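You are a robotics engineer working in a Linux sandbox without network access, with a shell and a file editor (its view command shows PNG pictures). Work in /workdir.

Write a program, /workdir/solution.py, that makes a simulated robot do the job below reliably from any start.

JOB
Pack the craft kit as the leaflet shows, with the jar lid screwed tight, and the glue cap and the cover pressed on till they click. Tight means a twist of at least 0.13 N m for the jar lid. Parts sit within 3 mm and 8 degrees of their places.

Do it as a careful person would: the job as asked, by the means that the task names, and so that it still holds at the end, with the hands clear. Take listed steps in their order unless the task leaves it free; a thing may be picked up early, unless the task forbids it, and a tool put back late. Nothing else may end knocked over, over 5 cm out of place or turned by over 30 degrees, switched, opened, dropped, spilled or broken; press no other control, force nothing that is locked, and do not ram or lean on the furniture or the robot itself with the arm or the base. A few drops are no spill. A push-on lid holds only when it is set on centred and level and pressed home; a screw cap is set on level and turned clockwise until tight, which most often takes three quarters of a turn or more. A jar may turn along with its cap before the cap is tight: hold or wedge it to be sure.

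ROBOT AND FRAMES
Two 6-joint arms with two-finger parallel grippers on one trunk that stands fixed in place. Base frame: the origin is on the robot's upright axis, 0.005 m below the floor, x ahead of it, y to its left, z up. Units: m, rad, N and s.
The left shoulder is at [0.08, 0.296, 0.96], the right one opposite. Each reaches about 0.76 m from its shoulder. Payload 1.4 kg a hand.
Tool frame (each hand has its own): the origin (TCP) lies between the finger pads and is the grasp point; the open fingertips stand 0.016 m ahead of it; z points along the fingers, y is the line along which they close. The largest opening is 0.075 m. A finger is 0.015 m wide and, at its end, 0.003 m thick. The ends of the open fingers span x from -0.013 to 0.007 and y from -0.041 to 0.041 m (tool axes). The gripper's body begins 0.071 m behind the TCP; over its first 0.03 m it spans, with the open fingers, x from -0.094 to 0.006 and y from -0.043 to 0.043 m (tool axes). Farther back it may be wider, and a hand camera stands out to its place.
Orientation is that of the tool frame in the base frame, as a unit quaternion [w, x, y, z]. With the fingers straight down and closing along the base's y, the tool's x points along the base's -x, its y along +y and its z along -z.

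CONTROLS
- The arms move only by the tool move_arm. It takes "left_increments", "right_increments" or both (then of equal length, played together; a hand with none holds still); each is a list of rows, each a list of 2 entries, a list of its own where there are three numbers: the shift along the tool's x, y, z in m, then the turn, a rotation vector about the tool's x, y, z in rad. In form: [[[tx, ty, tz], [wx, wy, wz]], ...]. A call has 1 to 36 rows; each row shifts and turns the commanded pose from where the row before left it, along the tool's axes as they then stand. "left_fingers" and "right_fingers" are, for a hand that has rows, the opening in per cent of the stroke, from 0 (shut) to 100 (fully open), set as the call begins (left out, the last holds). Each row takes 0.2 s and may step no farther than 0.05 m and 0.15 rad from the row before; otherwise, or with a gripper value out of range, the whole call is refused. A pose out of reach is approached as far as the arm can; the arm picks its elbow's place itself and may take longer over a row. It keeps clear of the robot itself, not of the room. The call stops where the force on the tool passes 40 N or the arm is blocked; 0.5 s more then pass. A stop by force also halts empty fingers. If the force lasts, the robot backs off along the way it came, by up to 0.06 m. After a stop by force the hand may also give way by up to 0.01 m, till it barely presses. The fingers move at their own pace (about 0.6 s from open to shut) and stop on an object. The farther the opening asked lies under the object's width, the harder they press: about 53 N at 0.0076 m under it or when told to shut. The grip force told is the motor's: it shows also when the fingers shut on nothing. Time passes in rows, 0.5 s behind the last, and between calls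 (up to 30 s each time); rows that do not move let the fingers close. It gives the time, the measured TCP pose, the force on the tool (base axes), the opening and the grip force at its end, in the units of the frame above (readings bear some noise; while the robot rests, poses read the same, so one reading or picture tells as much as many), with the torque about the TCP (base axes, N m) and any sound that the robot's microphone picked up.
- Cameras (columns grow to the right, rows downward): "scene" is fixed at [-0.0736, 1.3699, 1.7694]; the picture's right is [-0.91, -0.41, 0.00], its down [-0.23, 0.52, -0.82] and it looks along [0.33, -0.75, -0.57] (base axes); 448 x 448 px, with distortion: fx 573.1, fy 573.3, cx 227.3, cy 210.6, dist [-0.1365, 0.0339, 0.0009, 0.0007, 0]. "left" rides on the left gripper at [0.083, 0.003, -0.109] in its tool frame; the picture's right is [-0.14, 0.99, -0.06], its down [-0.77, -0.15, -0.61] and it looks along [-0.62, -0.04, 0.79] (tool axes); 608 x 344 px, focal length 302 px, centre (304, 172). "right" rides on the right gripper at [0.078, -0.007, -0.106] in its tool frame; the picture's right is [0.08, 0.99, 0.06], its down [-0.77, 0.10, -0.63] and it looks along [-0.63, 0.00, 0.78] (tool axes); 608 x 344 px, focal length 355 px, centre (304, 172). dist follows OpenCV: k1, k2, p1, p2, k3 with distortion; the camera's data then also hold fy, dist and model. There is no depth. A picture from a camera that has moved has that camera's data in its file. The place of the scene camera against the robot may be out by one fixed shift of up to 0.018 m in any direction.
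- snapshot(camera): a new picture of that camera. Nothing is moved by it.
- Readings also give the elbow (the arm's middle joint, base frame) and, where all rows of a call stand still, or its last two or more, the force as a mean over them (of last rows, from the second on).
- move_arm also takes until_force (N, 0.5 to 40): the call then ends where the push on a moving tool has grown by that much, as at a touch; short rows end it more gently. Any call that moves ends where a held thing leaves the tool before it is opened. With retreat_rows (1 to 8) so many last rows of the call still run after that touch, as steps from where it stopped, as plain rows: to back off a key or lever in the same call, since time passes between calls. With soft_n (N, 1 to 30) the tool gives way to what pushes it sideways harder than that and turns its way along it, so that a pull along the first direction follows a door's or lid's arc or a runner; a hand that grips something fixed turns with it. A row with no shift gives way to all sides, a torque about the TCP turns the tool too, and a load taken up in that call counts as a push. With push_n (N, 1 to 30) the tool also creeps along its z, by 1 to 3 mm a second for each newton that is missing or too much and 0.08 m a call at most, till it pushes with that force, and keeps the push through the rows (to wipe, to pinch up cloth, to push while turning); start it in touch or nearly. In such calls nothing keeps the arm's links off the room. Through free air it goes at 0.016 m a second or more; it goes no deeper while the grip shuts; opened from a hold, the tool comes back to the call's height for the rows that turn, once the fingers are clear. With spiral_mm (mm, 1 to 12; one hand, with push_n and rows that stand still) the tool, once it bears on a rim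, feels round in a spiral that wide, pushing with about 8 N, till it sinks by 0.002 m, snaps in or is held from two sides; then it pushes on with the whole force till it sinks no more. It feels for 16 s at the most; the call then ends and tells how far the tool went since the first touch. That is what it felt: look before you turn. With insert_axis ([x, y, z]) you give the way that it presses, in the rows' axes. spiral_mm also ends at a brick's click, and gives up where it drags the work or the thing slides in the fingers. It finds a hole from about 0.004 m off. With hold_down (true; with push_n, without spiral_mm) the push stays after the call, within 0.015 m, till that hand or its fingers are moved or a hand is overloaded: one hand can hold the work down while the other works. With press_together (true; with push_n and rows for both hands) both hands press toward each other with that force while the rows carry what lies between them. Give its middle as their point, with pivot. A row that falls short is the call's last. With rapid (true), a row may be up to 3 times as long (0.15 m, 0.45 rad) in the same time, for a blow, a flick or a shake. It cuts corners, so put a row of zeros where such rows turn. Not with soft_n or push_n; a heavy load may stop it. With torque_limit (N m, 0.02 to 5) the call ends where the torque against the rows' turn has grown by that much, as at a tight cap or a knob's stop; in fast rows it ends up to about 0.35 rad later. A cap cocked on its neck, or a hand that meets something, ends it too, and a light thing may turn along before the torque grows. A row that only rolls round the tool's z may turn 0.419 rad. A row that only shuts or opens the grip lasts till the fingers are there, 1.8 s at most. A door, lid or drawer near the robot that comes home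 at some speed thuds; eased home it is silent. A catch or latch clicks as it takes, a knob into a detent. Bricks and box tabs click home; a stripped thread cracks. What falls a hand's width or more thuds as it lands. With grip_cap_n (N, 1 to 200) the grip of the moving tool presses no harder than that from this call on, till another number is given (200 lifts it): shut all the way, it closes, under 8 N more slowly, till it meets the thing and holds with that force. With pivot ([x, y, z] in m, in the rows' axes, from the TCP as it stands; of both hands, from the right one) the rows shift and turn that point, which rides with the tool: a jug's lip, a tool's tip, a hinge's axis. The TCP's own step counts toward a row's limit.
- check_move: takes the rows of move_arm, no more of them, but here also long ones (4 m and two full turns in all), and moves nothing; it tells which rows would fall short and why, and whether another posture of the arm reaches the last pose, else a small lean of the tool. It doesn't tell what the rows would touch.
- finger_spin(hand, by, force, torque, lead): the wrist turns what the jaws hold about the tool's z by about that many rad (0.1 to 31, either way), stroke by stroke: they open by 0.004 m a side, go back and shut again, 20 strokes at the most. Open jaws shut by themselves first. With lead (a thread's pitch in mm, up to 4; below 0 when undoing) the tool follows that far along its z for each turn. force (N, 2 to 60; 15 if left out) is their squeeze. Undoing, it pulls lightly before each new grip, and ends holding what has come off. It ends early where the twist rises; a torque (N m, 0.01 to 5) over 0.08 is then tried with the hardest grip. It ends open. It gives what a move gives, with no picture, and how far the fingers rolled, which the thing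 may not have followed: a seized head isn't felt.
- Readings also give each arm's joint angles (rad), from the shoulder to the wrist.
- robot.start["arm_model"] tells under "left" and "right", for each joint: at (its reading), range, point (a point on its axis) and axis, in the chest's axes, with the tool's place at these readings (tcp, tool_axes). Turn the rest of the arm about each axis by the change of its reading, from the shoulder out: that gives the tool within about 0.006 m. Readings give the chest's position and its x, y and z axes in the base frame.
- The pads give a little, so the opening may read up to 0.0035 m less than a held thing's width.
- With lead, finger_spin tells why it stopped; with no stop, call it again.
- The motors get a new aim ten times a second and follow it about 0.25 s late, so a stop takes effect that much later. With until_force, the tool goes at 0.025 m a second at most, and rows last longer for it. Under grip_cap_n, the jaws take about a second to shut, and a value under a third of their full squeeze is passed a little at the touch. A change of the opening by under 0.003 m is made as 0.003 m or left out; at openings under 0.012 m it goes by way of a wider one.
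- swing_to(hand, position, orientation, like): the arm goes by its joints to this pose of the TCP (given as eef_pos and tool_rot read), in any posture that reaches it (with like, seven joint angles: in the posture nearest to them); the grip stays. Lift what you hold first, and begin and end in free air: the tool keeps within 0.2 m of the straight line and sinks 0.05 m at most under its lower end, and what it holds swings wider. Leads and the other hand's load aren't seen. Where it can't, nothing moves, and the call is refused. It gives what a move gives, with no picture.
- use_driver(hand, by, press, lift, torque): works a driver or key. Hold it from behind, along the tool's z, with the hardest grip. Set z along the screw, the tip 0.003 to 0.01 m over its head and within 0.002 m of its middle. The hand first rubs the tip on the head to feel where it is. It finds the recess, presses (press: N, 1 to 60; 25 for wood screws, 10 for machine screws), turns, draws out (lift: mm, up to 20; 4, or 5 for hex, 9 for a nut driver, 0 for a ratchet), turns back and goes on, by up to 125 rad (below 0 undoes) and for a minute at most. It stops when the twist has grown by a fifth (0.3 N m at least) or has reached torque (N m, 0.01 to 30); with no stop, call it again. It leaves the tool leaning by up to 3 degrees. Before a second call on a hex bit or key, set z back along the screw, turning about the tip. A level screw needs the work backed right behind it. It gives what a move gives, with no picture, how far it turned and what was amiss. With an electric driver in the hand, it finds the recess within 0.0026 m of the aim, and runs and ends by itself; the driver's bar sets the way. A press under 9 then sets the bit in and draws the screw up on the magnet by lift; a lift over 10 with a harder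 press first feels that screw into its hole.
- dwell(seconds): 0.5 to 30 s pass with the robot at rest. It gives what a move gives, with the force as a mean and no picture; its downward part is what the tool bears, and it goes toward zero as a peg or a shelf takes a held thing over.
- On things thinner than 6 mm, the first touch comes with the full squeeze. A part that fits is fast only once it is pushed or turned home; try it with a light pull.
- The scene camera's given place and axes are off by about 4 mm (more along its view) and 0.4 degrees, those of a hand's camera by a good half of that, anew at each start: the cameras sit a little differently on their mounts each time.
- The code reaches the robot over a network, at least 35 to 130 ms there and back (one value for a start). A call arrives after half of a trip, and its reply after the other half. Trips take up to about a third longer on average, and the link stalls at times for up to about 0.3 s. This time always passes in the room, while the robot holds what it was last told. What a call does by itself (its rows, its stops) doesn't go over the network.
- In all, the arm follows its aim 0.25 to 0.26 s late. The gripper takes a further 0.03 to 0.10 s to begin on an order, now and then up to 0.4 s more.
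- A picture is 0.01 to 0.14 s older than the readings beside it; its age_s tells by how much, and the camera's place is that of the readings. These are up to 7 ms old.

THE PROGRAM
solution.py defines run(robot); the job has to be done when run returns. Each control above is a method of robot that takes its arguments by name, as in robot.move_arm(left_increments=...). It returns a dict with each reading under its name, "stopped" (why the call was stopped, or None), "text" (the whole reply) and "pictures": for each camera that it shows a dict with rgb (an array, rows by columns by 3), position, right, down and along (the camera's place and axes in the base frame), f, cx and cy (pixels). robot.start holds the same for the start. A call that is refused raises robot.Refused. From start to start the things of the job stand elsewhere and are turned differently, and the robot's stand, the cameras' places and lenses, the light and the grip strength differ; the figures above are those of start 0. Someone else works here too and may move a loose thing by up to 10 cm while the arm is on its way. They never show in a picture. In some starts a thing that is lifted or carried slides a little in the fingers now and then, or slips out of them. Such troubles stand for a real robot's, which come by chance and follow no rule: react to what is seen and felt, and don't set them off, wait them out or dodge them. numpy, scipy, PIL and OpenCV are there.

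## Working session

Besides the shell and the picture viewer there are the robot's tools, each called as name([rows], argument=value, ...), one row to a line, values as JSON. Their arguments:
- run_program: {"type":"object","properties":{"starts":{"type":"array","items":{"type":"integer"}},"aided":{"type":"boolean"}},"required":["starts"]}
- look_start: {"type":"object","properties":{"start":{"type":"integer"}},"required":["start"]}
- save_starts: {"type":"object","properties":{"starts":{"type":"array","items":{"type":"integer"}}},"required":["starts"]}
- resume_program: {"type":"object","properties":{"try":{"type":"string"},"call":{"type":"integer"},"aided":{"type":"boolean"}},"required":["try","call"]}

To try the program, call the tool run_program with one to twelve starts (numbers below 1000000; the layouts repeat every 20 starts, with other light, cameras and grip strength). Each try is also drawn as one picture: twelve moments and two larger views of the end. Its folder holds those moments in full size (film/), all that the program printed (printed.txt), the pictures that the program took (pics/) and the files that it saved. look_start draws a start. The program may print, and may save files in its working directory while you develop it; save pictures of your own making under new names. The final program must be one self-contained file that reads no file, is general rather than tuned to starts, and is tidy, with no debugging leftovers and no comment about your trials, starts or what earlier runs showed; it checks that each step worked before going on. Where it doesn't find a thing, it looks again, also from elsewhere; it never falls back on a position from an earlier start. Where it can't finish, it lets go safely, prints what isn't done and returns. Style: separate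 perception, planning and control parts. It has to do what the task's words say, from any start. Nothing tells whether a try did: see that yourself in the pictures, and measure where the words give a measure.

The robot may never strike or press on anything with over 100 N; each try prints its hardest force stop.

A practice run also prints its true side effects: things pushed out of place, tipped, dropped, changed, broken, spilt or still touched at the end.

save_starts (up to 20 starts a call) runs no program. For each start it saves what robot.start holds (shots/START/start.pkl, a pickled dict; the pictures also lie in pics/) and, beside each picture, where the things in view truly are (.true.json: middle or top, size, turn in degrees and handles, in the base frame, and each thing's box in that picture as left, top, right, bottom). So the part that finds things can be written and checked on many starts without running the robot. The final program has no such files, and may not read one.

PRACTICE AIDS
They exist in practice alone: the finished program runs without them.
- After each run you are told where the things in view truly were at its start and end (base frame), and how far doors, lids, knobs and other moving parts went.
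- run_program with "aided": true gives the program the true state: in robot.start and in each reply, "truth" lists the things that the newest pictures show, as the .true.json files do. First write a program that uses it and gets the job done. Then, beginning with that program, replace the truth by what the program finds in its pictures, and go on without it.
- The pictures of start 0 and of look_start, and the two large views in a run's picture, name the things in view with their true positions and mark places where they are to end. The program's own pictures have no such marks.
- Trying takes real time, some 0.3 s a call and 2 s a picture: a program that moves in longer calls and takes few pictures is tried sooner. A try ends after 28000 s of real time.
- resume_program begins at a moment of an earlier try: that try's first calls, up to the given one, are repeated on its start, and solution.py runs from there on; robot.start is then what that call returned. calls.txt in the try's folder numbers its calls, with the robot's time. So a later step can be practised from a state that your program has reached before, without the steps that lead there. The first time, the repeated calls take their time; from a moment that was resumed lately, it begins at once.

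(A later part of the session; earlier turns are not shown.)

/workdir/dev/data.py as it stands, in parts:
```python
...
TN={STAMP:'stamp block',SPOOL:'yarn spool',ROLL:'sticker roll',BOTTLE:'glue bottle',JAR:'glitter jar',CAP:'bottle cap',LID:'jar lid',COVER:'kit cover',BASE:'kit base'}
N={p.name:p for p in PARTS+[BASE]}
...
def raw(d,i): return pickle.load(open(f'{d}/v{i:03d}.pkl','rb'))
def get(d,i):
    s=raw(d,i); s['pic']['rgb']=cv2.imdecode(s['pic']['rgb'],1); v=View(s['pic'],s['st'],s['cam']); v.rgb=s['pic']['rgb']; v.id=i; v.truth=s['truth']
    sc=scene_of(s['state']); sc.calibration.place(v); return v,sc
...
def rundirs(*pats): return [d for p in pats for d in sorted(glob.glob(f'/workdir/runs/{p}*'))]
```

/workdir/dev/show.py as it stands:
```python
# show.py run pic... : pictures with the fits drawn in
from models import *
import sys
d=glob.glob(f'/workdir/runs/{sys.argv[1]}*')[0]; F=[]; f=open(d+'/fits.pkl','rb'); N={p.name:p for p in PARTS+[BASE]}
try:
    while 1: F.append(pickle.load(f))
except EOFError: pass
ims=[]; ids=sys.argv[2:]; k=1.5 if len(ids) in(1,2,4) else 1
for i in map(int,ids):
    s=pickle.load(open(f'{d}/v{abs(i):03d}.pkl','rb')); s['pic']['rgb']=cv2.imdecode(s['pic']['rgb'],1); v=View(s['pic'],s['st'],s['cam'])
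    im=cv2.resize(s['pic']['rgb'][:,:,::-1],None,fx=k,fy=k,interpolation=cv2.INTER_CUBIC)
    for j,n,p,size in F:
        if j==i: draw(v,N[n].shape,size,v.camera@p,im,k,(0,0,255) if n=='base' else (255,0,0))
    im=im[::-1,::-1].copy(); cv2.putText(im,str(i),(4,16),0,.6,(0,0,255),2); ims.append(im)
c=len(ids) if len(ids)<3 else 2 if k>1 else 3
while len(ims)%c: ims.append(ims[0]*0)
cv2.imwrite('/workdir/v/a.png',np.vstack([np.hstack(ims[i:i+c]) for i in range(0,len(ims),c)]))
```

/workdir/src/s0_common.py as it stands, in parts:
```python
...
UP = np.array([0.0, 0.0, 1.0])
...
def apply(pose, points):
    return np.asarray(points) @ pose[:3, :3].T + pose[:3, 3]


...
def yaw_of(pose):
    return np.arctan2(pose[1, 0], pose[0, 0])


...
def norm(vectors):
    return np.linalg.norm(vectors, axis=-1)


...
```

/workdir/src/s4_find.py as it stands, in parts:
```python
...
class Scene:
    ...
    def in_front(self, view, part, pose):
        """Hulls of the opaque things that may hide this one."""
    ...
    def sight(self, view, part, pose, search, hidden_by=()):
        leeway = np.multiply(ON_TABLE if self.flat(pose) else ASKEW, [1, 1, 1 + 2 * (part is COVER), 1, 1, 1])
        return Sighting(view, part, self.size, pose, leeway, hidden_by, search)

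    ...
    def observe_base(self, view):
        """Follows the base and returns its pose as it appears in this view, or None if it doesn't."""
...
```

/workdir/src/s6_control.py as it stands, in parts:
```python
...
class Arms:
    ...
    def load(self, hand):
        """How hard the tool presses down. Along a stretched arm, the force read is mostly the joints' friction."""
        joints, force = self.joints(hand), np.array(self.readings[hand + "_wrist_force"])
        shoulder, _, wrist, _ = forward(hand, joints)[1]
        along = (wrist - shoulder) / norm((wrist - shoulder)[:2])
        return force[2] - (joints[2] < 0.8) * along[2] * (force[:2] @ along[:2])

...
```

```bash
cd /workdir/dev; cat data.py | head -70; sed -n 1,40p /workdir/runs/040_start180/log.txt | cut -c1-200 | grep -v "pic [0-9]*$" | tail -22;  sed -n 84,134p /workdir/runs/040_start180/log.txt | cut -c1-150 | grep -E "pic|cover|#"; grep -n "^MOVE\|SETB" /workdir/runs/040_start180/log.txt | cut -c1-170 | tail -14
```

```text
# views of aided runs with the true poses of the parts (through the base fit)
from models import *
TN={STAMP:'stamp block',SPOOL:'yarn spool',ROLL:'sticker roll',BOTTLE:'glue bottle',JAR:'glitter jar',CAP:'bottle cap',LID:'jar lid',COVER:'kit cover',BASE:'kit base'}
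N={p.name:p for p in PARTS+[BASE]}
def fits(d):
    F=[]; f=open(d+'/fits.pkl','rb')
    try:
        while 1: F.append(pickle.load(f))
    except EOFError: return F
def scene_of(st):
    sc=Scene(); C=sc.calibration
    C.state,C.covariance,C.mounts=st['state'].copy(),st['cov'].copy(),st['mounts']; sc.loose={N[n]:x for n,x in st['loose'].items()}; sc.seated={N[n]:x for n,x in st['seated'].items()}
    sc.base_found=True; sc.fast={N[n] for n in st['fast']}; sc.held=N.get(st['held']); sc.in_hand=st['in_hand']; return sc
def raw(d,i): return pickle.load(open(f'{d}/v{i:03d}.pkl','rb'))
def get(d,i):
    s=raw(d,i); s['pic']['rgb']=cv2.imdecode(s['pic']['rgb'],1); v=View(s['pic'],s['st'],s['cam']); v.rgb=s['pic']['rgb']; v.id=i; v.truth=s['truth']
    sc=scene_of(s['state']); sc.calibration.place(v); return v,sc
def true_in_base(v,part,near):
    b=[t for t in v.truth if t['name']=='kit base']; ts=[t for t in v.truth if t['name']==TN.get(part,'chalk pastel')]
    if not b or not ts: return None,None
    b=b[0]; B=upright(*b['centre'][:2],(b['foot_top_z'][0]+b['centre'][2]-b['size'][2]/2)/2,np.radians(b['yaw']))
    P=[(inverse(B)@upright(*t['centre'][:2],(t['centre'][2]+sum(t['foot_top_z']))/3-t['size'][2]/2,np.radians(t['yaw'])),t) for t in ts]
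    return min(P,key=lambda p:norm((p[0]-near)[:3,3]))
def rundirs(*pats): return [d for p in pats for d in sorted(glob.glob(f'/workdir/runs/{p}*'))]
  #2 move l n7 t2.1 [ 244.1  272.3 1040.3] F [ 1.  -0.9  1.7] Mz 0.02 o 0.0749  
  #4 move r n9 t4.6 [ 245.2 -271.3 1039.9] F [0.8 0.2 0.7] Mz -0.02 o 0.0749  
  #5 move l n6 t6.5 [289.5 299.  988.8] F [-0.9 -1.2  1.1] Mz 0.03 o 0.0039  
  #7 move l n8 t8.8 [209.2 254.4 991.8] F [ 1.   0.1 -0.2] Mz -0.05 o 0.0039  
  #9 move l n12 t12.0 [291.9 233.1 988.7] F [1.6 0.  0.6] Mz -0.01 o 0.0039  
  #11 move l n9 t14.5 [349.5 258.6 991.4] F [-1.3  0.1 -0.9] Mz -0.03 o 0.0039  
  #13 move l n9 t17.1 [442.8 203.  988.9] F [-2.9  0.9 -0.6] Mz 0.0 o 0.0039  
  #15 move l n9 t19.6 [403.1  13.9 991.5] F [-0.9  0.4 -0.2] Mz -0.04 o 0.0039  
  #17 move l n10 t22.3 [433.  213.7 990. ] F [ 2.9 -1.3  1.7] Mz 0.04 o 0.0039  
  #19 move l n12 t25.5 [383.9  59.5 960.7] F [-3.4  2.9 -0.8] Mz 0.02 o 0.0039  
  #21 move l n11 t28.4 [ 246.1  273.9 1040.6] F [2.1 0.1 1.8] Mz 0.02 o 0.02  
  #22 move r n6 t30.2 [ 288.5 -302.   989.9] F [-2.  -0.3  0.2] Mz 0.04 o 0.0031  
  #24 move r n8 t32.6 [ 208.9 -252.2  989.9] F [-0.2 -0.5 -0.7] Mz 0.01 o 0.0031  
  #26 move r n12 t35.7 [ 292.1 -234.1  990. ] F [-1.8  0.3 -1.2] Mz 0.02 o 0.0031  
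  #28 move r n9 t38.3 [ 349.9 -258.3  990.7] F [0.9 0.4 0.5] Mz 0.0 o 0.0031  
  #30 move r n9 t40.8 [ 441.6 -202.2  988.3] F [-3.2  0.  -1.3] Mz 0.02 o 0.0031  
  #32 move r n9 t43.4 [405.9 -16.1 991.3] F [-4.  -3.5 -2.1] Mz -0.04 o 0.0031  
  #34 move r n10 t46.1 [ 432.1 -210.9  989.9] F [3.4 0.3 1.2] Mz -0.07 o 0.0031  
  #36 move r n12 t49.2 [384.4 -62.6 959.8] F [-4.2 -3.3 -2.3] Mz -0.02 o 0.0031  
 FIND {'orange chalk': [462.0, 39.0], 'yellow chalk': [413.0, -119.0], 'grey chalk': [415.0, 435.0], 'pink chalk': [473.0, 243.0], 'stamp': [578.0, 328.0], 'spool': [344.0, 203.0], 'sticker roll': [46
MOVE @37 orange chalk relay left lean7 w15 cost1.1 [462.   39.2] [400. 325.] cpu42
  #38 move r n11 t82.1 [ 245.5 -272.7 1039.1] F [1.6 0.5 1.1] Mz 0.0 o 0.02  
  #56 move l n12 t110.7 [ 244.2  272.8 1039.3] F [ 0.   0.8 -1.9] Mz -0.01 o 0.0218  
  #57 move r n14 t114.2 [462.8  -9.9 799.1] F [-1.2 -1.6 -0.1] Mz 0.04 o 0.0551  
  #58 pic 25
    fit 25 cover q0.02 c0.22 sh0.13 n55 [ 2.7 -7.7  2.7  0.   0.  -6.3]
  #59 move r n2 t115.5 [462.5 -11.7 790.5] F [1.2 1.2 0.8] Mz -0.02 o 0.0551  
  #60 pic 26
    fit 26 cover q0.03 c0.22 sh0.14 n58 [ 2.3 -6.5  2.5  0.  -0.  -9.7]
  #61 move r n9 t118.2 [467.1 -11.8 769.8] F [-1.5  0.   1.5] Mz -0.03 o 0.0551 {'until_force': 22} 
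  #62 move r n3 t120.5 [467.1 -11.3 768.9] F [0.8 0.  1.8] Mz 0.01 o 0.0387 {'grip_cap_n': 25} 
  #63 pic 27
  #64 move r n8 t122.8 [466.6 -11.8 793.2] F [ 3.7  2.9 -0.6] Mz 0.01 o 0.0387  
  #65 pic 28
  !#66 move r n18 t127.4 [ 421.4 -246.6  814.8] F [-0.9 -0.1  0.7] Mz 0.01 o 0.0382  stops so far: 1, the hardest at 40 N | stopped in row 16 (right h
1252:MOVE @423 jar lid drag right lean57 wNone cost8.8 [ 777.8 -138.3] [ 764.1 -141.4] cpu91
1265:MOVE @433 jar lid drag right lean57 wNone cost6.5 [ 759.4 -146.8] [ 745.7 -149.8] cpu95
1277:MOVE @442 jar lid drag right lean50 wNone cost6.1 [ 740.2 -151.5] [ 726.5 -154.5] cpu101
1289:MOVE @451 jar lid drag right lean46 wNone cost5.9 [ 718.  -156.4] [ 704.4 -159.4] cpu107
1301:MOVE @460 jar lid drag right lean41 wNone cost6.2 [ 700.6 -162.3] [ 686.9 -165.2] cpu113
1314:MOVE @470 cover relay right lean49 w70 cost4.2 [ 545.5 -216.3] [600. 100.] cpu119
1319:SETBACK the cover isn't where it was
1329:MOVE @478 jar lid relay right lean44 w37 cost1.9 [ 673.7 -169.9] [350. 225.] cpu121
1360:MOVE @494 jar lid seat left lean0 w37 cost0.0 [351.7 233.5] [433.3  71.4] cpu122
1423:MOVE @521 jar lid screw left lean0 w37 cost-2.0 [433.4  71.3] [433.4  71.3] cpu125
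1445:MOVE @535 jar lid screw left lean0 w37 cost-2.0 [433.2  72.1] [433.2  72.1] cpu126
1469:MOVE @551 jar lid screw left lean0 w37 cost-2.0 [433.   72.4] [433.   72.4] cpu127
1508:MOVE @581 jar lid screw left lean0 w37 cost-2.0 [432.8  72.6] [432.8  72.6] cpu128
1604:MOVE @629 cover seat right lean14 w16 cost0.6 [ 539.3 -294.1] [391.4  52.2] cpu130
```

```bash
cd /workdir/dev; grep FIND /workdir/runs/040_start180/log.txt | cut -c150-700; cat > t_.py <<'E'
from data import *
d=rundirs('040_start180')[0]
last=None
for i in range(0,400):
    try: s=raw(d,i)
    except Exception: break
    c=[t for t in s['truth'] if t['name']=='kit cover']
    b=s['state']['loose'].get('cover')
    key=(tuple(np.round(c[0]['centre'],3)),round(c[0]['yaw'])) if c else None
    bb=None if b is None else (np.round(b[:3,3]*1000).tolist(),round(np.degrees(yaw_of(b))))
    if key and (key,bb)!=last: print(i,key,bb); last=(key,bb)
E
python t_.py; python show.py 040_start180 14 15 16 17 
```

```text
28.0], 'spool': [344.0, 203.0], 'sticker roll': [468.0, -15.0], 'glue bottle': [673.0, 225.0], 'glitter jar': [416.0, 175.0], 'glue cap': [357.0, -211.0], 'jar lid': [769.0, -140.0], 'cover': [544.0, -219.0]}
```

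View /workdir/v/a.png

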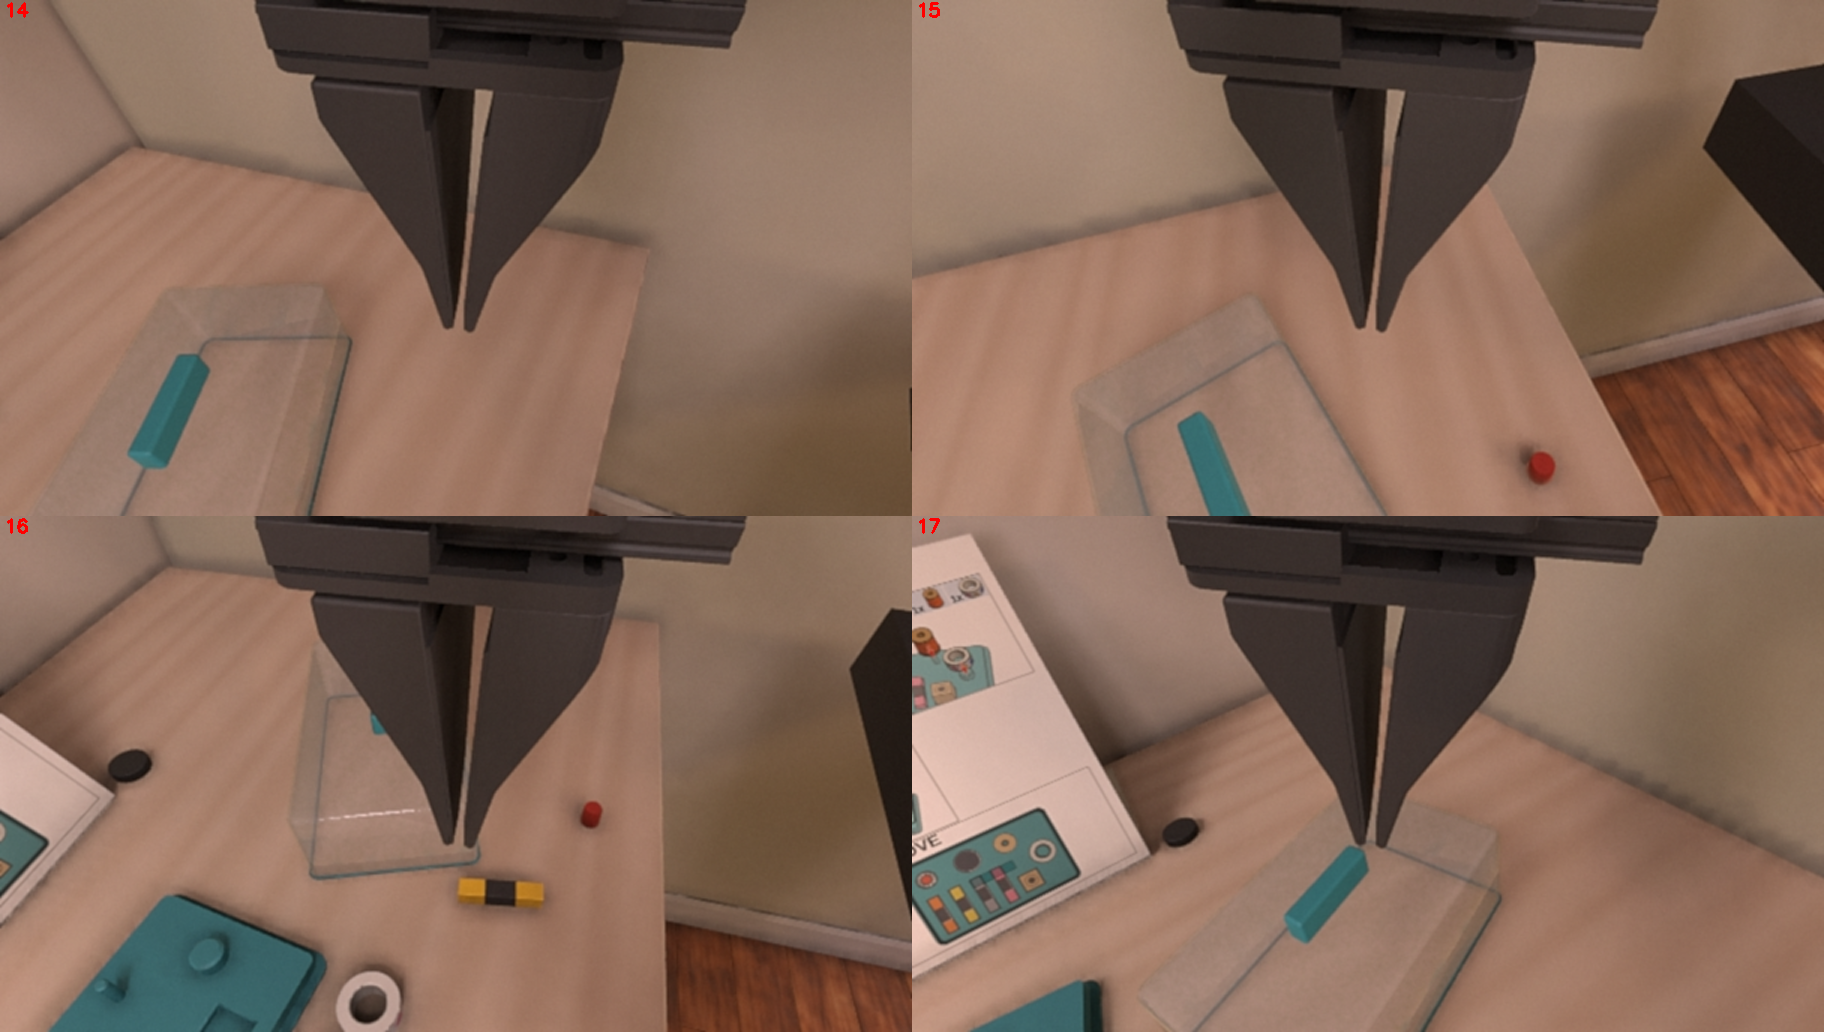

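```bash
cd /workdir/dev; sed -i 's/except Exception: break/except Exception: continue/' t_.py; python t_.py | head -50; grep -n "cover" /workdir/runs/040_start180/log.txt | head -20 | cut -c1-150
```

```text
1 ((np.float64(0.546), np.float64(-0.215), np.float64(0.793)), -65) None
19 ((np.float64(0.546), np.float64(-0.215), np.float64(0.793)), -65) ([544.0, -219.0, 746.0], 115)
20 ((np.float64(0.546), np.float64(-0.215), np.float64(0.793)), -65) ([544.0, -217.0, 745.0], 115)
21 ((np.float64(0.546), np.float64(-0.215), np.float64(0.793)), -65) ([545.0, -216.0, 745.0], 115)
25 ((np.float64(0.522), np.float64(-0.273), np.float64(0.793)), -65) ([545.0, -216.0, 745.0], 115)
29 ((np.float64(0.533), np.float64(-0.275), np.float64(0.793)), -65) ([545.0, -216.0, 745.0], 115)
36 ((np.float64(0.544), np.float64(-0.291), np.float64(0.793)), -64) ([545.0, -216.0, 745.0], 115)
144 ((np.float64(0.544), np.float64(-0.29), np.float64(0.793)), -64) ([545.0, -216.0, 745.0], 115)
167 ((np.float64(0.544), np.float64(-0.29), np.float64(0.793)), -64) None
169 ((np.float64(0.544), np.float64(-0.29), np.float64(0.793)), -64) ([539.0, -294.0, 744.0], 115)
200 ((np.float64(0.544), np.float64(-0.29), np.float64(0.793)), -64) ([538.0, -296.0, 744.0], 115)
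201 ((np.float64(0.543), np.float64(-0.291), np.float64(0.793)), -64) ([538.0, -296.0, 744.0], 115)
202 ((np.float64(0.541), np.float64(-0.291), np.float64(0.815)), -64) None
203 ((np.float64(0.394), np.float64(0.051), np.float64(0.869)), 94) None
204 ((np.float64(0.395), np.float64(0.054), np.float64(0.87)), 95) None
206 ((np.float64(0.394), np.float64(0.055), np.float64(0.811)), 95) None
207 ((np.float64(0.394), np.float64(0.055), np.float64(0.799)), 95) None
38: FIND {'orange chalk': [462.0, 39.0], 'yellow chalk': [413.0, -119.0], 'grey chalk': [415.0, 435.0], 'pink chalk': [473.0, 243.0], 'stamp': [578.0,
47:    fit 19 cover q0.79 c0.22 sh0.37 n153 [ 0.1  1.4 -0.   0.1 -0.1  0.2]
54:    fit 20 cover q0.82 c0.22 sh0.24 n98 [ 1.1  1.1  0.   0.  -0.1  0.1]
92:    fit 25 cover q0.02 c0.22 sh0.13 n55 [ 2.7 -7.7  2.7  0.   0.  -6.3]
100:    fit 26 cover q0.03 c0.22 sh0.14 n58 [ 2.3 -6.5  2.5  0.  -0.  -9.7]
178:    fit 30 cover q0.04 c0.22 sh0.12 n51 [ 0.6 -0.6  0.4  0.   0.   4.6]
186:    fit 31 cover q0.03 c0.22 sh0.18 n74 [-1.3 -1.3 -0.7 -0.  -0.  -1.4]
192:    fit 32 cover q0.03 c0.22 sh0.19 n78 [-3.4  1.8 -3.  -0.   0.  -4.3]
244:    fit 36 cover q0.04 c0.22 sh0.52 n216 [-1.9 -0.8  1.2 -0.  -0.   0.3]
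358:    fit 45 cover q0.04 c0.22 sh0.15 n62 [ 2.5 -8.   2.1  0.   0.   2.9]
365:    fit 46 cover q0.04 c0.22 sh0.20 n84 [-6.7  8.3 -4.1 -0.  -0.   2.7]
371:    fit 47 cover q0.05 c0.22 sh0.20 n84 [-7.6  3.2 -4.2 -0.  -0.  -3.1]
383:    fit 48 cover q0.04 c0.22 sh0.25 n102 [-4.5  9.9 -3.7 -0.  -0.   2.9]
453:    fit 58 cover q0.06 c0.22 sh0.13 n56 [ 0.5 -1.4 -0.1  0.  -0.  -1.5]
459:    fit 59 cover q0.06 c0.22 sh0.13 n52 [-0.1 -1.6  0.3 -0.   0.  -1.2]
790:    fit 107 cover q0.04 c0.22 sh0.50 n207 [-1.3 -2.   0.2 -0.   0.   0.9]
796:    fit 108 cover q0.04 c0.22 sh0.50 n209 [-4.9 11.1 -3.3  0.  -0.   0.2]
1159:    fit 142 cover q0.11 c0.22 sh0.19 n79 [-12.3  -0.8  -9.1   0.   -0.  -11.6]
1164:    fit 143 cover q0.13 c0.22 sh0.18 n75 [-12.4  -3.6  -8.8   0.   -0.  -10.7]
1189:    fit 147 cover q0.02 c0.22 sh0.12 n48 [ 1.6  0.7  1.1 -0.   0.  -0.4]
```

```bash
cd /workdir; cat src/s4_find.py
```

```text
ON_TABLE = [0.005, 0.005, 0.0012, 0.004, 0.004, 0.1]
ASKEW = [0.005, 0.005, 0.004, 0.08, 0.08, 0.1]
FIRM_IN_HAND = [0.003, 0.0005, 0.003, 0.0001, 0.003, 0.0001]
SLID_IN_HAND = [0.004, 0.0005, 0.004, 0.0001, 0.1, 0.0001]
COVER_SWAY = np.array([0, 0, 0, 0.01, 0, 0.015])
IN_SEAT = [0.001, 0.001, 0.003, 0.06, 0.06, 0.03]
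LEVEL_IN_SEAT = [0.0008, 0.0008, 0.0002, 0.002, 0.002, 0.02]
WORK_AREA = np.array([[0.1, -0.7], [0.9, 0.7]])


def table_grid(area, step, z):
    x, y = np.meshgrid(*(np.arange(low, high, step) for low, high in area.T), indexing="ij")
    return np.stack([x, y, z + 0 * x], -1)


def around(place):
    return place[:2] + np.array([[-0.15], [0.15]])


def posed(points, places, yaws):
    """The points of a part, for each of many places and turns."""
    return places[:, None] + points @ turns(2, -yaws)


def facing(view, places):
    away = view.camera[:3, 3] - places
    return np.arctan2(away[:, 1], away[:, 0])


def colour_score(view, patches, size, places, yaws, mask):
    """From 0 to 1 for each place: whether the patches that show have their colours."""
    score = np.ones(len(places))
    for colour, points in patches:
        pixels = view.pixels(posed(points * size, places, yaws))
        shows = view.within(pixels, mask)
        score *= ((view.likeness(colour, pixels) * shows).sum(1) + 0.06) / (shows.sum(1) + 0.1)
    return score


def candidates(view, part, size, table, area, count):
    """The poses on the table at which colours and edges most suggest the part."""
    places = table_grid(area, 0.005 if part is COVER else 0.0025, table).reshape(-1, 3)
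    pixels = view.pixels(places + UP * part.patches[0][1][0, 2] * size)
    busy = cv2.dilate((norm(view.edge_field) > 0.15).astype(np.uint8), np.ones((61, 61), np.uint8)) & view.free
    places = places[view.within(pixels, busy) & (norm(places - view.camera[:3, 3]) < 0.7)]
    yaws = facing(view, places)
    keep = colour_score(view, part.patches[:1], size, places, yaws, view.free) > 0.4
    places, yaws = places[keep], yaws[keep]
    if part.period:
        steps = np.arange(0, part.period, 0.07 if part is COVER else 0.175)
        places, yaws = np.repeat(places, len(steps), 0), np.tile(steps, len(places))
    score = np.ones(len(places))
    for patch in part.patches[::-1]:
        score = score * colour_score(view, [patch], size, places, yaws, view.free)
        places, yaws, score = places[score > 0.15], yaws[score > 0.15], score[score > 0.15]
    marks = part.shape.edges(np.array([0 if part.period else 250, 0, 350.0]))
    marks = marks[::len(marks) // 40 + 1]
    pixels, normals = view.edge_pixels(posed(marks[:, :3] * size, places, yaws), posed(marks[:, 3:6], 0 * places, yaws))
    score = np.sqrt(score) * (sample(view.edge_field, pixels) * doubled(normals)).sum(2).mean(1)
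    poses = []
    while len(poses) < count and score.max(initial=0) > 0.05:
        best = score.argmax()
        poses.append(upright(*places[best], yaws[best]))
        score[norm(places - places[best]) < 0.006] = 0
    return poses


class Sighting(Fit):
    """A fit of a part, scored by its edges and its colours."""

    def __init__(self, view, part, size, guess, leeway=ON_TABLE, hidden_by=(), search=0, axes=np.eye(3), group=None):
        leeway = np.r_[leeway[:5], leeway[5] if part.period else 1e-3]
        super().__init__(view, group or part.shape, size, guess, leeway, hidden_by, search, axes=axes)
        place, eye = self.pose[None, :3, 3], apply(inverse(self.pose), view.camera[:3, 3]) / size
        turn = rot(UP * (0 if part.period else facing(view, place)[0] - yaw_of(self.pose)))
        neighbours = Group(group.members[1:] if group else [])
        base_shows_through = group and part in (ROLL, JAR)
        patches = [(colour, points[neighbours.shows(points @ turn.T, eye)] @ (self.pose[:3, :3] @ turn).T)
                   for colour, points in part.patches[:1 if base_shows_through else None]]
        self.colours = colour_score(view, patches, size, place, np.zeros(1), self.mask)[0]
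        self.score = self.quality * self.colours**0.3


def base_candidates(view, size, table):
    """Poses at which the base would cover the most teal and the least of anything else."""
    cell = 0.005
    places = table_grid(WORK_AREA, cell, table + 0.012)
    pixels = view.pixels(places)
    evidence = ((2 * view.likeness("teal", pixels) - 1) * view.within(pixels, view.free)).astype(np.float32)
    offsets, found = table_grid(np.array([[-30, -30], [30.5, 30.5]]) * cell, cell, 0) / size, []
    for yaw in np.arange(0, np.pi, 0.087):
        x, y, _ = np.moveaxis(offsets @ rot(UP * yaw), -1, 0)
        distance = outline_distance(x, y, *BASE.shape.outline)
        score = cv2.filter2D(evidence, -1, (distance < 0) * 1.0)
        score -= cv2.filter2D(np.maximum(evidence, 0), -1, (distance > 3) * 1.0)
        found.append((score.max() / (distance < 0).sum(), *places.reshape(-1, 3)[score.argmax(), :2], yaw))
    share, x, y, yaw = max(found)
    return share, [upright(x, y, table, yaw + flip) for flip in (0, np.pi)]


class Scene:
    """Where everything is believed to be."""

    SEEN = 0.42

    def __init__(self):
        self.calibration = Calibration()
        self.loose = {}
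        self.seated = {}
        self.fast = set()
        self.lost = {}
        self.held, self.in_hand = None, None
        self.base_found = False

    @property
    def size(self):
        return self.calibration.size

    def seat(self, part, base=None):
        return (self.calibration.base if base is None else base) @ frame(self.place(part) * self.size)

    def place(self, part):
        """Where the part sits in the base, or is to; cap and lid go where their bottle and jar were seen."""
        under = self.seated.get(CARRIER.get(part), part.seat)
        return self.seated.get(part, np.r_[under[:2], part.seat[2]])

    def in_kit(self, part):
        """The part's shape among what is seated. The base counts the edges of the seated parts as its own."""
        others = [other for other in (BASE, *self.seated) if other not in (part, COVER)]
        return Group([(part.shape, np.zeros(3), 1)] +
                     [(other.shape, self.place(other) - self.place(part), 3 * (part is BASE)) for other in others])

    def poses(self):
        return {BASE: self.calibration.base, **{part: self.seat(part) for part in self.seated}, **self.loose}

    def missing(self):
        return [part for part in PARTS if part not in self.loose and part not in self.seated]

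    def undone(self):
        return [part for part in PARTS if part not in (self.fast if part in FASTENED else self.seated)]

    def unseat(self, part):
        self.loose[part] = self.seat(part)
        del self.seated[part]

    def lose(self, part, pose):
        """Notes that the part has gone from about this pose."""
        self.lost[part] = np.r_[pose[:2, 3], self.calibration.table]
        self.loose.pop(part, None)
        self.seated.pop(part, None)
        self.fast.discard(part)
        self.held = None if part is self.held else self.held
        self.base_found &= part is not BASE

    def hull(self, part, pose):
        return apply(pose, part.shape.hull * self.size)

    def in_front(self, view, part, pose):
        """Hulls of the opaque things that may hide this one."""
        reach = norm((pose - view.camera)[:2, 3]) + (0.15 if part in (BASE, COVER) else -0.015)
        poses = self.loose if part is BASE or part in self.seated else self.poses()
        poses = {other: at for other, at in poses.items() if norm((at - view.camera)[:2, 3]) < reach}
        if self.held:
            poses[self.held] = view.tool @ self.in_hand
        elif COVER in self.seated:
            poses[COVER] = self.seat(COVER)
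        hulls = [apply(at, HANDLE_HULL * self.size) if other is COVER else self.hull(other, at)
                 for other, at in poses.items() if other not in (part, BASE)]
        return [hull for hull in hulls if apply(inverse(view.camera), hull)[:, 2].min() > 0.01]

    def on_base(self, pose):
        return outline_distance(*apply(inverse(self.calibration.base), pose[:3, 3])[:2] / self.size,
                                *BASE.shape.outline) < 0

    def flat(self, pose):
        """Whether a part at this pose stands on the bare table."""
        return tilt_of(pose) < 0.035 and pose[2, 3] < self.calibration.table + 0.012 and not self.on_base(pose)

    def settled(self, pose):
        return upright(*pose[:2, 3], self.calibration.table, yaw_of(pose)) if self.flat(pose) else pose

    def sight(self, view, part, pose, search, hidden_by=()):
        leeway = np.multiply(ON_TABLE if self.flat(pose) else ASKEW, [1, 1, 1 + 2 * (part is COVER), 1, 1, 1])
        return Sighting(view, part, self.size, pose, leeway, hidden_by, search)

    def find_base(self, views):
        """Finds the base with no idea of where it is, and calibrates the arms on it."""
        calibration, wide = self.calibration, [0.02] * 3 + [0.06] * 3
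        leads = [(*base_candidates(calibration.place(view), self.size, calibration.table), view) for view in views]
        fits = [Fit(view, BASE.shape, self.size, pose, wide, search=16, spread=5)
                for _, poses, view in sorted(leads, key=lambda lead: -lead[0])[:5] for pose in poses]
        fits = [Fit(fit.view, BASE.shape, self.size, fit.pose, wide, search=6) for fit in fits]
        best = max(fits, key=lambda fit: fit.quality * min(fit.share / 0.6, 1))
        if best.quality < 0.58 or best.share < 0.4:
            return
        calibration.loosen_base(0.1, best.pose)
        self.base_found = calibration.see_base(best.view, best)
        for *_, view in sorted(leads, key=lambda lead: -lead[0]):
            if view is not best.view:
                fit = Fit(calibration.place(view), BASE.shape, self.size, calibration.base, wide, search=56, spread=5)
                fit = Fit(view, BASE.shape, self.size, fit.pose, wide, search=6)
                if fit.share > 0.3 and fit.quality > 0.85 * best.quality:
                    calibration.see_base(view, fit)

    def find_parts(self, views, parts, area=WORK_AREA):
        """Looks for these parts; each gets the free place that the views agree on most."""
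        claims = []
        for part in parts:
            self.loose.pop(part, None)
        for part in parts:
            leads = [self.sight(view, part, pose, 10 * (part is COVER))
                     for view in views for pose in self._guesses(view, part, area)]
            leads = sorted((s for s in leads if s.score > self.SEEN and s.share > 0.4), key=lambda s: -s.score * s.share)
            for _ in range(6):
                if not leads:
                    break
                pose = self.settled(leads[0].pose)
                leads = [s for s in leads if norm((s.pose - pose)[:2, 3]) > 0.008]
                checks = [self.sight(view, part, pose, 6) for view in views]
                claims.append((sum(max(s.score - 0.35, -0.15) * s.share**2 for s in checks), part, pose))
        for evidence, part, pose in sorted(claims, key=lambda claim: -claim[0]):
            if evidence > 0.05 and part not in self.loose and not self._taken(part, pose):
                self.loose[part] = pose

    def _guesses(self, view, part, area):
        """Likely poses on the table; for a part that has been lost, also on the base and askew in its seat."""
        table = self.calibration.table
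        poses = [pose for pose in candidates(view, part, self.size, table, area, 3) if not self.on_base(pose)]
        if part in self.lost:
            raised = candidates(view, part, self.size, table + 15 * self.size, area, 3)
            if part is COVER:
                return poses + [Fit(view, HANDLE, self.size, pose, [0.03] * 3 + [0.2] * 3, search=10).pose
                                for pose in raised]
            poses += filter(self.on_base, raised)
            poses += [shifted(self.seat(part), UP * part.entry * self.size * share) for share in (0, 0.5, 1)]
        return poses

    def _taken(self, part, pose):
        return any(outline_distance(*apply(inverse(at), pose[:3, 3])[:2] / self.size, *other.shape.outline) < 2
                   for other, at in self.poses().items() if other not in (BASE, CARRIER.get(part)) and part is not COVER)

    def observe_base(self, view):
        """Follows the base and returns its pose as it appears in this view, or None if it doesn't."""
        calibration, leeway = self.calibration, [0.01, 0.01, 0.003, 0.007, 0.007, 0.04]
        shape = self.in_kit(BASE)
        hidden_by = self.in_front(calibration.place(view), BASE, calibration.base)
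        fit = Fit(view, shape, self.size, calibration.base, leeway, hidden_by, search=16)
        if fit.count < (60 if self.held and fit.quality > 0.65 else 120):
            return None
        hazy = self.held is COVER or COVER in self.seated
        if fit.quality < (0.45 if hazy else 0.55):
            fits = [fit] + [Fit(view, shape, self.size, pose, leeway, hidden_by, search=30, spread=5)
                            for pose in (calibration.base, *base_candidates(view, self.size, calibration.table)[1])]
            margins = [fit.quality - (0.43 - 0.06 * hazy if norm((fit.pose - calibration.base)[:3, 3]) < 0.015 else
                                      0.6 if fit.count > 250 else 1) for fit in fits]
            fit, self.base_found = fits[np.argmax(margins)], max(margins) > 0
            if not self.base_found:
                return None
        self.base_found, seen = True, inverse(view.camera) @ fit.pose
        if not calibration.see_base(view, fit, gate=25):
            calibration.loosen_base(0.02, fit.pose)
            calibration.see_base(view, fit)
        return calibration.place(view).camera @ frame(seen[:3, 3] * self.size / fit.size, seen[:3, :3])

    def _sight_held(self, view, guess, leeway, search, group=None, part=None):
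        closing = view.tool[:3, 1]
        ahead = unit(np.cross(closing, UP))
        axes = np.c_[ahead, closing, np.cross(ahead, closing)]
        leeway = leeway + COVER_SWAY * (self.held is COVER)
        return Sighting(view, part or self.held, self.size, guess, leeway, (), search, axes, group)

    def observe_grip(self, view, part, pose, grasp):
        """Measures how a part that hasn't been lifted yet sits in the shut fingers."""
        self.loose.pop(part, None)
        self.held = part
        play = twist_between(inverse(grasp), inverse(view.tool) @ pose) * [1, 0, 1, 0, 1, 0]
        self.in_hand = nudged(inverse(grasp), play)
        sighting = self._sight_held(view, view.tool @ self.in_hand, FIRM_IN_HAND, 20)
        for _ in range(2):
            sighting = self._sight_held(view, sighting.pose, FIRM_IN_HAND, 0)
        if sighting.quality > self.SEEN:
            self.in_hand = inverse(view.tool) @ sighting.pose

    def observe_held(self, view, sunk=False):
        """Follows the part, which may have slid in the fingers; returns whether it was seen there."""
        guess = view.tool @ self.in_hand
        turned, group = turned_like(self.held, guess, self.seat(self.held)), self.in_kit(self.held) if sunk else None
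        sight = functools.partial(self._sight_held, view, group=group)
        best, slid = sight(turned, FIRM_IN_HAND, 0), sight(turned, SLID_IN_HAND, 14)
        if best.quality < 0.7 or slid.departure() > 1.5:
            pads = view.tool @ frame(PAD)
            slides = [shifted(pads @ frame(axes=turns(1, pitch)) @ inverse(pads) @ turned, -UP * drop)
                      for drop in (0, 0.007, 0.014, 0.021)[:1 if sunk else 4] for pitch in (0, -0.18, 0.18, -0.4, 0.4)]
            slid = max((sight(pose, SLID_IN_HAND, 14) for pose in slides),
                       key=lambda s: s.support - 0.3 * norm(twist_between(turned, s.pose)[3:]))
            slid = sight(slid.pose, SLID_IN_HAND, 0)
            unturned = sight(frame(slid.pose[:3, 3], turned[:3, :3]), FIRM_IN_HAND, 0)
            best = (best, unturned, slid)[np.argmax([best.support + 0.035, unturned.support + 0.022, slid.support])]
        if best.quality > self.SEEN:
            self.in_hand = inverse(view.tool) @ best.pose @ inverse(turned) @ guess
        return best.quality > self.SEEN

    def fingertips_over(self, view, part):
        """How far over the foot of the upright part between them the fingertips are."""
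        guesses = [level(view.tool @ frame((PAD[0], 0, TIP + height))) for height in np.arange(-0.024, 0.007, 0.006)]
        best = max((self._sight_held(view, guess, FIRM_IN_HAND, 8, part=part) for guess in guesses),
                   key=lambda s: s.support)
        return (inverse(view.tool) @ best.pose)[2, 3] - TIP

    def observe_seated(self, view, part, base):
        """Whether the part is seen in its seat; None if this view can't tell."""
        seat, group = base @ frame(part.seat * self.size), self.in_kit(part)
        hidden_by = self.in_front(view, part, seat)
        free = Sighting(view, part, self.size, seat, IN_SEAT, hidden_by, 12, group=group)
        if free.share < 0.4 or free.count < 25:
            return None
        flush, off = Sighting(view, part, self.size, seat, LEVEL_IN_SEAT, hidden_by, group=group), inverse(seat) @ free.pose
        highest = 0.0055 if part is LID and part not in self.fast else 0.0025
        askew = norm(off[:2, 3]) > 0.0028 or not -0.0035 < off[2, 3] < highest or tilt_of(off) > 0.09
        best = flush if askew else free
        if best.quality < max(free.quality - 0.05, self.SEEN) or best.score < (0.14 if best.quality > 0.65 else 0.22):
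            return False
        if part not in FASTENED:
            off = inverse(seat) @ flush.pose
            self.seated[part] = part.seat + np.r_[np.clip(off[:2, 3] / self.size, -0.8, 0.8), 0]
        return True

    def observe_loose(self, view):
        """Follows the loose parts, looks round for those that are gone, and returns the poses of the ones seen."""
        seen, gone = {}, []
        for part, pose in list(self.loose.items()):
            distance = norm(apply(pose, UP * part.shape.height * self.size) - view.camera[:3, 3])
            if distance < 0.45:
                sighting = self.sight(view, part, pose, 5 // max(distance, 0.14), self.in_front(view, part, pose))
                if (sighting.share > 0.3 or sighting.count > 60) and (sighting.score > self.SEEN or sighting.quality > 0.51):
                    self.loose[part] = self.settled(sighting.pose)
                    seen[part] = level(sighting.pose) if self.flat(sighting.pose) else sighting.pose
                elif sighting.share > 0.6 and sighting.score < 0.25 and sighting.quality < self.SEEN and distance < 0.35:
                    self.lose(part, pose)
                    gone.append(part)
        for part in gone:
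            self.find_parts([view], [part], around(self.lost[part]))
        return seen | {part: self.loose[part] for part in gone if part in self.loose}
```

```bash
cd /workdir; cat src/s2_track.py
```

```text
# ======================================================================================
# Perception
# ======================================================================================


class View:
    """A picture of a hand camera, with the arm's readings at that moment."""

    FINGER = [(6, 0, 16), (-6, 0, 16), (6, 2, 16), (7, 9, -14), (8, 28, -55), (8, 28, -70), (-72, 0, -62)]
    PALM = list(itertools.product((8, -94), (-66, 66), (-62, -90)))

    def __init__(self, picture, readings, hand):
        reading = tool_reading(readings, hand)
        self.hand, self.joints, self.opening = hand, backward(hand, reading), readings[hand + "_opening"]
        self.focal, self.centre = picture["f"], np.array([picture["cx"], picture["cy"]]) - 0.5
        u, _, v = np.linalg.svd(np.array([picture["right"], picture["down"], picture["along"]]).T)
        self.given_mount = inverse(reading) @ frame(picture["position"], u @ v)
        self.image = cv2.GaussianBlur(np.asarray(picture["rgb"], np.float32), (0, 0), 0.6)
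        self.place(reading, self.given_mount)

    def place(self, tool, mount):
        """Sets where the tool and the camera truly are, and masks the gripper out."""
        self.tool, self.camera = tool, tool @ mount
        self.free = np.ones(self.image.shape[:2], np.uint8)
        finger = np.array(self.FINGER) * MM + [0, self.opening / 2, 0]
        for side in (-1, 1):
            self.blank(self.free, apply(tool, finger[[0, 1, 2, 3, 6]] * [1, side, 1]), 4)
            self.blank(self.free, apply(tool, finger[[1, 3, 4, 5, 6]] * [1, side, 1]), 5)
        self.blank(self.free, apply(tool, np.array(self.PALM) * MM), 12)

    def pixels(self, points):
        local = (points - self.camera[:3, 3]) @ self.camera[:3, :3]
        return local[..., :2] * (self.focal / np.maximum(local[..., 2:], 0.002)) + self.centre

    def blank(self, mask, points, margin):
        polygon = cv2.convexHull(np.clip(self.pixels(points), -2e4, 2e4).round().astype(np.int32))
        cv2.fillConvexPoly(mask, polygon, 0)
        cv2.polylines(mask, [polygon], True, 0, 2 * margin)

    def mask_without(self, hulls):
        mask = self.free.copy()
        for hull in hulls:
            self.blank(mask, hull, 3)
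        return mask

    def within(self, pixels, mask):
        height, width = mask.shape
        x, y = pixels[..., 0] + 0.5, pixels[..., 1] + 0.5
        inside = (x > 4) & (x < width - 4) & (y > 4) & (y < height - 4)
        return inside & (mask[(y * inside).astype(int), (x * inside).astype(int)] > 0)

    def edge_pixels(self, points, tangents):
        pixels = self.pixels(points)
        along = unit(self.pixels(points + 1e-4 * tangents) - pixels)
        return pixels, along[..., ::-1] * [1, -1]

    def nearest_edges(self, pixels, normals, contrasts, spread):
        """For each pixel: the offset of the likeliest edge along its normal, and a weight."""
        reach = max(2.5, np.ceil(2.5 * spread)) + 3
        offsets = np.arange(-reach, reach + 0.1, 0.5)
        line = pixels[:, None] + offsets[:, None] * normals[:, None]
        own = sum(sample(self.image, line + k * normals[:, None, ::-1] * [1, -1]) for k in (-0.7, 0.7)) / 2
        profile, count = own.copy(), np.ones(len(own))
        for k in (-2, -1, 1, 2):
            alike = (norm(np.roll(pixels, k, 0) - pixels) < 9) & ((np.roll(normals, k, 0) * normals).sum(1) > 0.8)
            profile[alike] += np.roll(own, k, 0)[alike]
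            count += alike
        profile /= count[:, None, None]
        tinted = np.einsum("npc,nc->np", profile, contrasts[:, :3])
        slope = np.select([contrasts[:, 3:] > 0, contrasts.any(1, keepdims=True)],
                          [tinted[:, 6:-6] - np.maximum(tinted[:, :-12], tinted[:, 12:]),
                           tinted[:, 7:-5] - tinted[:, 5:-7]], norm(profile[:, 7:-5] - profile[:, 5:-7]))
        before, here, after, offsets = slope[:, :-2], np.maximum(slope[:, 1:-1], 0), slope[:, 2:], offsets[7:-7]
        score = here / (here + 5) * np.exp(-0.5 * (offsets / spread) ** 2) * ((here >= before) & (here > after))
        best = np.arange(len(pixels)), score.argmax(1)
        curve = np.minimum(before[best] - 2 * here[best] + after[best], -1e-6)
        return offsets[best[1]] + np.clip(0.25 * (before[best] - after[best]) / curve, -0.5, 0.5), score[best]

    def edge_field(self):
        """Edge strength and direction per pixel, as a vector of the doubled angle."""
        gx, gy = cv2.Sobel(self.image, -1, 1, 0) / 8, cv2.Sobel(self.image, -1, 0, 1) / 8
        xx, xy, yy = (np.einsum("ijc,ijc->ij", a, b) for a, b in ((gx, gx), (gx, gy), (gy, gy)))
        return cv2.GaussianBlur(np.dstack([xx - yy, 2 * xy]) * (self.free / (xx + yy + 16))[..., None], (0, 0), 1.5)

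    def tones(self):
        """Per pixel: log red over green, log blue over green and log brightness, less those of the table."""
        logs = np.log(self.image + 8)
        tones = np.dstack([logs[..., 0] - logs[..., 1], logs[..., 2] - logs[..., 1], np.log(self.image.mean(2) + 8)])
        table = tones[(self.free > 0) & (np.abs(tones - TABLE_TONE) < [0.16, 0.28, 0.55]).all(2)][::7]
        return tones - np.median(np.vstack([table, [TABLE_TONE] * 300]), 0).astype(np.float32)

    def likeness(self, colour, pixels):
        """From 0 to 1: how well the pixels match a colour of the palette, or with "not", fail to."""
        middle, spread = PALETTE[colour.removeprefix("not ")]
        match = 1 / (1 + (np.square((sample(self.tones, pixels) - middle) / spread).sum(-1) / 7) ** 3)
        return 1 - match if colour.startswith("not ") else match


def sample(image, pixels):
    """Bilinear samples at an array of pixels."""
    count = pixels.size // 2
    grid = np.zeros((count // 256 + 1, 256, 2), np.float32)
    grid.reshape(-1, 2)[:count] = pixels.reshape(-1, 2)
    values = cv2.remap(image, grid, None, cv2.INTER_LINEAR, borderMode=cv2.BORDER_REPLICATE)
    return values.reshape(-1, *image.shape[2:])[:count].reshape(pixels.shape[:-1] + image.shape[2:])


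def doubled(normals):
    return np.stack([normals[..., 0] ** 2 - normals[..., 1] ** 2, 2 * normals[..., 0] * normals[..., 1]], -1)


class Fit:
    """Fits a shape's edges to a picture, starting from a guess.

    leeway holds the standard deviations of the guess: three shifts and three turns along the given axes.
    """

    def __init__(self, view, shape, size, guess, leeway, hidden_by=(), search=0, spread=3, axes=np.eye(3)):
        self.view, self.shape, self.size, self.guess = view, shape, size, guess
        self.stiffness = np.kron(np.eye(2), axes) @ np.diag(1 / np.square(leeway)) @ np.kron(np.eye(2), axes.T)
        self.mask = view.mask_without(hidden_by)
        self.pose, self.quality, self.count, self.share = guess, 0.0, 0, 0.0
        self.covariance = np.linalg.inv(self.stiffness)
        for start in [guess] + (self._seeds(search) if search else []):
            self._refine(start, spread)

    @property
    def support(self):
        """The quality, marked down where it rests on few edges."""
        return self.quality * self.count / (self.count + 15)

    def departure(self):
        """By how many pixels the edges found lie off those of the guess."""
        rows = self._rows(self.pose, self._edges(self.pose)[0])[2]
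        return np.sqrt(np.mean(np.square(rows @ twist_between(self.pose, self.guess))))

    def _edges(self, pose):
        marks = self.shape.edges(apply(inverse(pose), self.view.camera[:3, 3]) / self.size)
        keep = self.view.within(self.view.pixels(apply(pose, marks[:, :3] * self.size)), self.mask)
        return marks[keep], keep.sum() / max(len(keep), 1)

    def _rows(self, pose, marks):
        """Pixels and normals of the edges, and how a twist of the shape moves them along the normals."""
        view, points = self.view, apply(pose, marks[:, :3] * self.size)
        pixels, normals = view.edge_pixels(points, marks[:, 3:6] @ pose[:3, :3].T)
        depth = (points - view.camera[:3, 3]) @ view.camera[:3, 2:3]
        push = np.c_[normals * view.focal, -(normals * (pixels - view.centre)).sum(1)] / depth @ view.camera[:3, :3].T
        return pixels, normals, np.c_[push, np.cross(points - pose[:3, 3], push)]

    def _seeds(self, search):
        """Poses near the guess at which the edges, slid over the picture, match best."""
        marks, found = self._edges(self.guess)[0], []
        if len(marks) < 12:
            return []
        marks = marks[::len(marks) // 200 + 1]
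        steps = np.arange(-search, search + 1, 2.0)
        slides = np.stack(np.meshgrid(steps, steps), -1).reshape(-1, 2)
        turn_step = 4 / max(np.abs(self._rows(self.guess, marks)[2][:, 5]).max(), 1e-6)
        turn_count = min(int(2 / np.sqrt(self.stiffness[5, 5]) / turn_step), 4)
        for k in range(-turn_count, turn_count + 1):
            pose = nudged(self.guess, np.r_[0, 0, 0, UP * k * turn_step])
            pixels, normals, rows = self._rows(pose, marks)
            score = np.einsum("spk,pk->s", sample(self.view.edge_field, pixels + slides[:, None]), doubled(normals))
            grid = score.reshape(len(steps), -1)
            solver = np.linalg.solve(rows.T @ rows + 4 * self.stiffness, rows.T)
            found += [(score[i], pose, solver @ (normals @ slides[i]))
                      for i in np.flatnonzero((grid == cv2.dilate(grid, np.ones((3, 3)))) & (grid > 0.6 * grid.max()))]
        return [nudged(pose, twist) for _, pose, twist in sorted(found, key=lambda f: -f[0])[:3]]

    def _refine(self, pose, spread):
        for spreads in ((spread, spread, 2, 2), (1.5, 1.2, 1, 1, 1)):
            marks, share = self._edges(pose)
            if len(marks) < 12:
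                return
            for s in spreads:
                pixels, normals, rows = self._rows(pose, marks)
                offsets, weights = self.view.nearest_edges(pixels, normals, marks[:, 6:], s)
                weighted = rows.T * weights / (s * s * (0.5 + len(marks) / 200))
                covariance = np.linalg.inv(weighted @ rows + self.stiffness)
                pull = weighted @ offsets + self.stiffness @ twist_between(pose, self.guess)
                pose = nudged(pose, covariance @ pull)
        if weights.sum() / (len(marks) + 15) > self.support:
            self.pose, self.quality, self.count, self.share = pose, weights.mean(), len(marks), share
            self.covariance = covariance
```

```bash
cd /workdir/dev; cat > t_gone.py <<'E'
from data import *
import sys, multiprocessing as mp
def job(d):
    out=[]
    ids=sorted({int(m[1]) for m in re.finditer(r'fit (\d+) (?:cover|jar lid|glue cap|glitter jar) ',open(d+'/log.txt').read())})
    for i in ids:
        if i<19: continue
        try: v,sc=get(d,i)
        except Exception: continue
        if sc.held: continue
        if not v.truth: continue
        sc.observe_base(v)
        for part,pose in sc.loose.items():
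            dist=norm(apply(pose, UP * part.shape.height * sc.size) - v.camera[:3, 3])
            if dist>0.45: continue
            s=sc.sight(v,part,pose,5//max(dist,0.14),sc.in_front(v,part,pose))
            if s.count<12: continue
            # true place: last known
            out.append((os.path.basename(d),i,part.name,dist,s.quality,s.score,s.share,s.count,pose[:2,3]))
    # truths
    T={}
    last={}
    for i in range(400):
        try: s=raw(d,i)
        except Exception: continue
        T[i]=s['truth']
    res=[]
    for r in out:
        name=TN.get(N[r[2]],'chalk pastel')
        ts=[t for t in T[r[1]] if t['name']==name]
        res.append(r[:-1]+(min([norm(np.array(t['centre'][:2])-r[-1]) for t in ts],default=-1),))
    return res
if __name__=='__main__':
    with mp.Pool(8) as p: R=sum(p.map(job,rundirs(*sys.argv[1:])),[])
    pickle.dump(R,open('gone.pkl','wb'))
E
nproc; time python t_gone.py 029 031 040; cat > t_.py <<'E'
import pickle, numpy as np
R=pickle.load(open('gone.pkl','rb'))
C=[r for r in R if r[2]=='cover']
print(len(R),len(C))
for lo,hi in ((12,30),(30,45),(45,70),(70,120),(120,999)):
    A=[r for r in C if lo<=r[7]<hi]
    a=np.array([r[4] for r in A if 0<=r[8]<0.02]); b=np.array([r[4] for r in A if r[8]>0.025])
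    print(lo,hi,'still',len(a),np.round(np.percentile(a,[0,2,5,10,50]),2),'moved',len(b),np.round(np.percentile(b,[0,50,90,100]),2) if len(b) else '')
for r in C:
    if r[7]>=40 and r[8]<0.02 and r[4]<0.2: print(r[:3],np.round(r[3:],2))
print('others moved yet not declared')
for r in R:
    if r[2]!='cover' and r[8]>0.025 and not(r[6]>0.6 and r[5]<0.25 and r[4]<0.42 and r[3]<0.35): print(r[:3],np.round(r[3:],2))
print('false lost')
for r in R:
    if r[8]<0.02 and (r[6]>0.6 and r[5]<0.25 and r[4]<0.42 and r[3]<0.35): print(r[:3],np.round(r[3:],2))
E
python t_.py
```

```text
2multiprocessing.pool.RemoteTraceback: 
"""
Traceback (most recent call last):
  File "/workdir/dev/t_gone.py", line 19, in job
    out.append((os.path.basename(d),i,part.name,dist,s.quality,s.score,s.share,s.count,pose[:2,3]))
                ^^
NameError: name 'os' is not defined. Did you mean: 's'? Or did you forget to import 'os'?
"""

The above exception was the direct cause of the following exception:

Traceback (most recent call last):
  File "/workdir/dev/t_gone.py", line 34, in <module>
    with mp.Pool(8) as p: R=sum(p.map(job,rundirs(*sys.argv[1:])),[])
                                ~~~~~^^^^^^^^^^^^^^^^^^^^^^^^^^^^
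NameError: name 'os' is not defined

real	0m1.628s
user	0m2.785s
sys	0m0.254s
Traceback (most recent call last):
  File "/workdir/dev/t_.py", line 2, in <module>
    R=pickle.load(open('gone.pkl','rb'))
                  ~~~~^^^^^^^^^^^^^^^^^
FileNotFoundError: [Errno 2] No such file or directory: 'gone.pkl'
```

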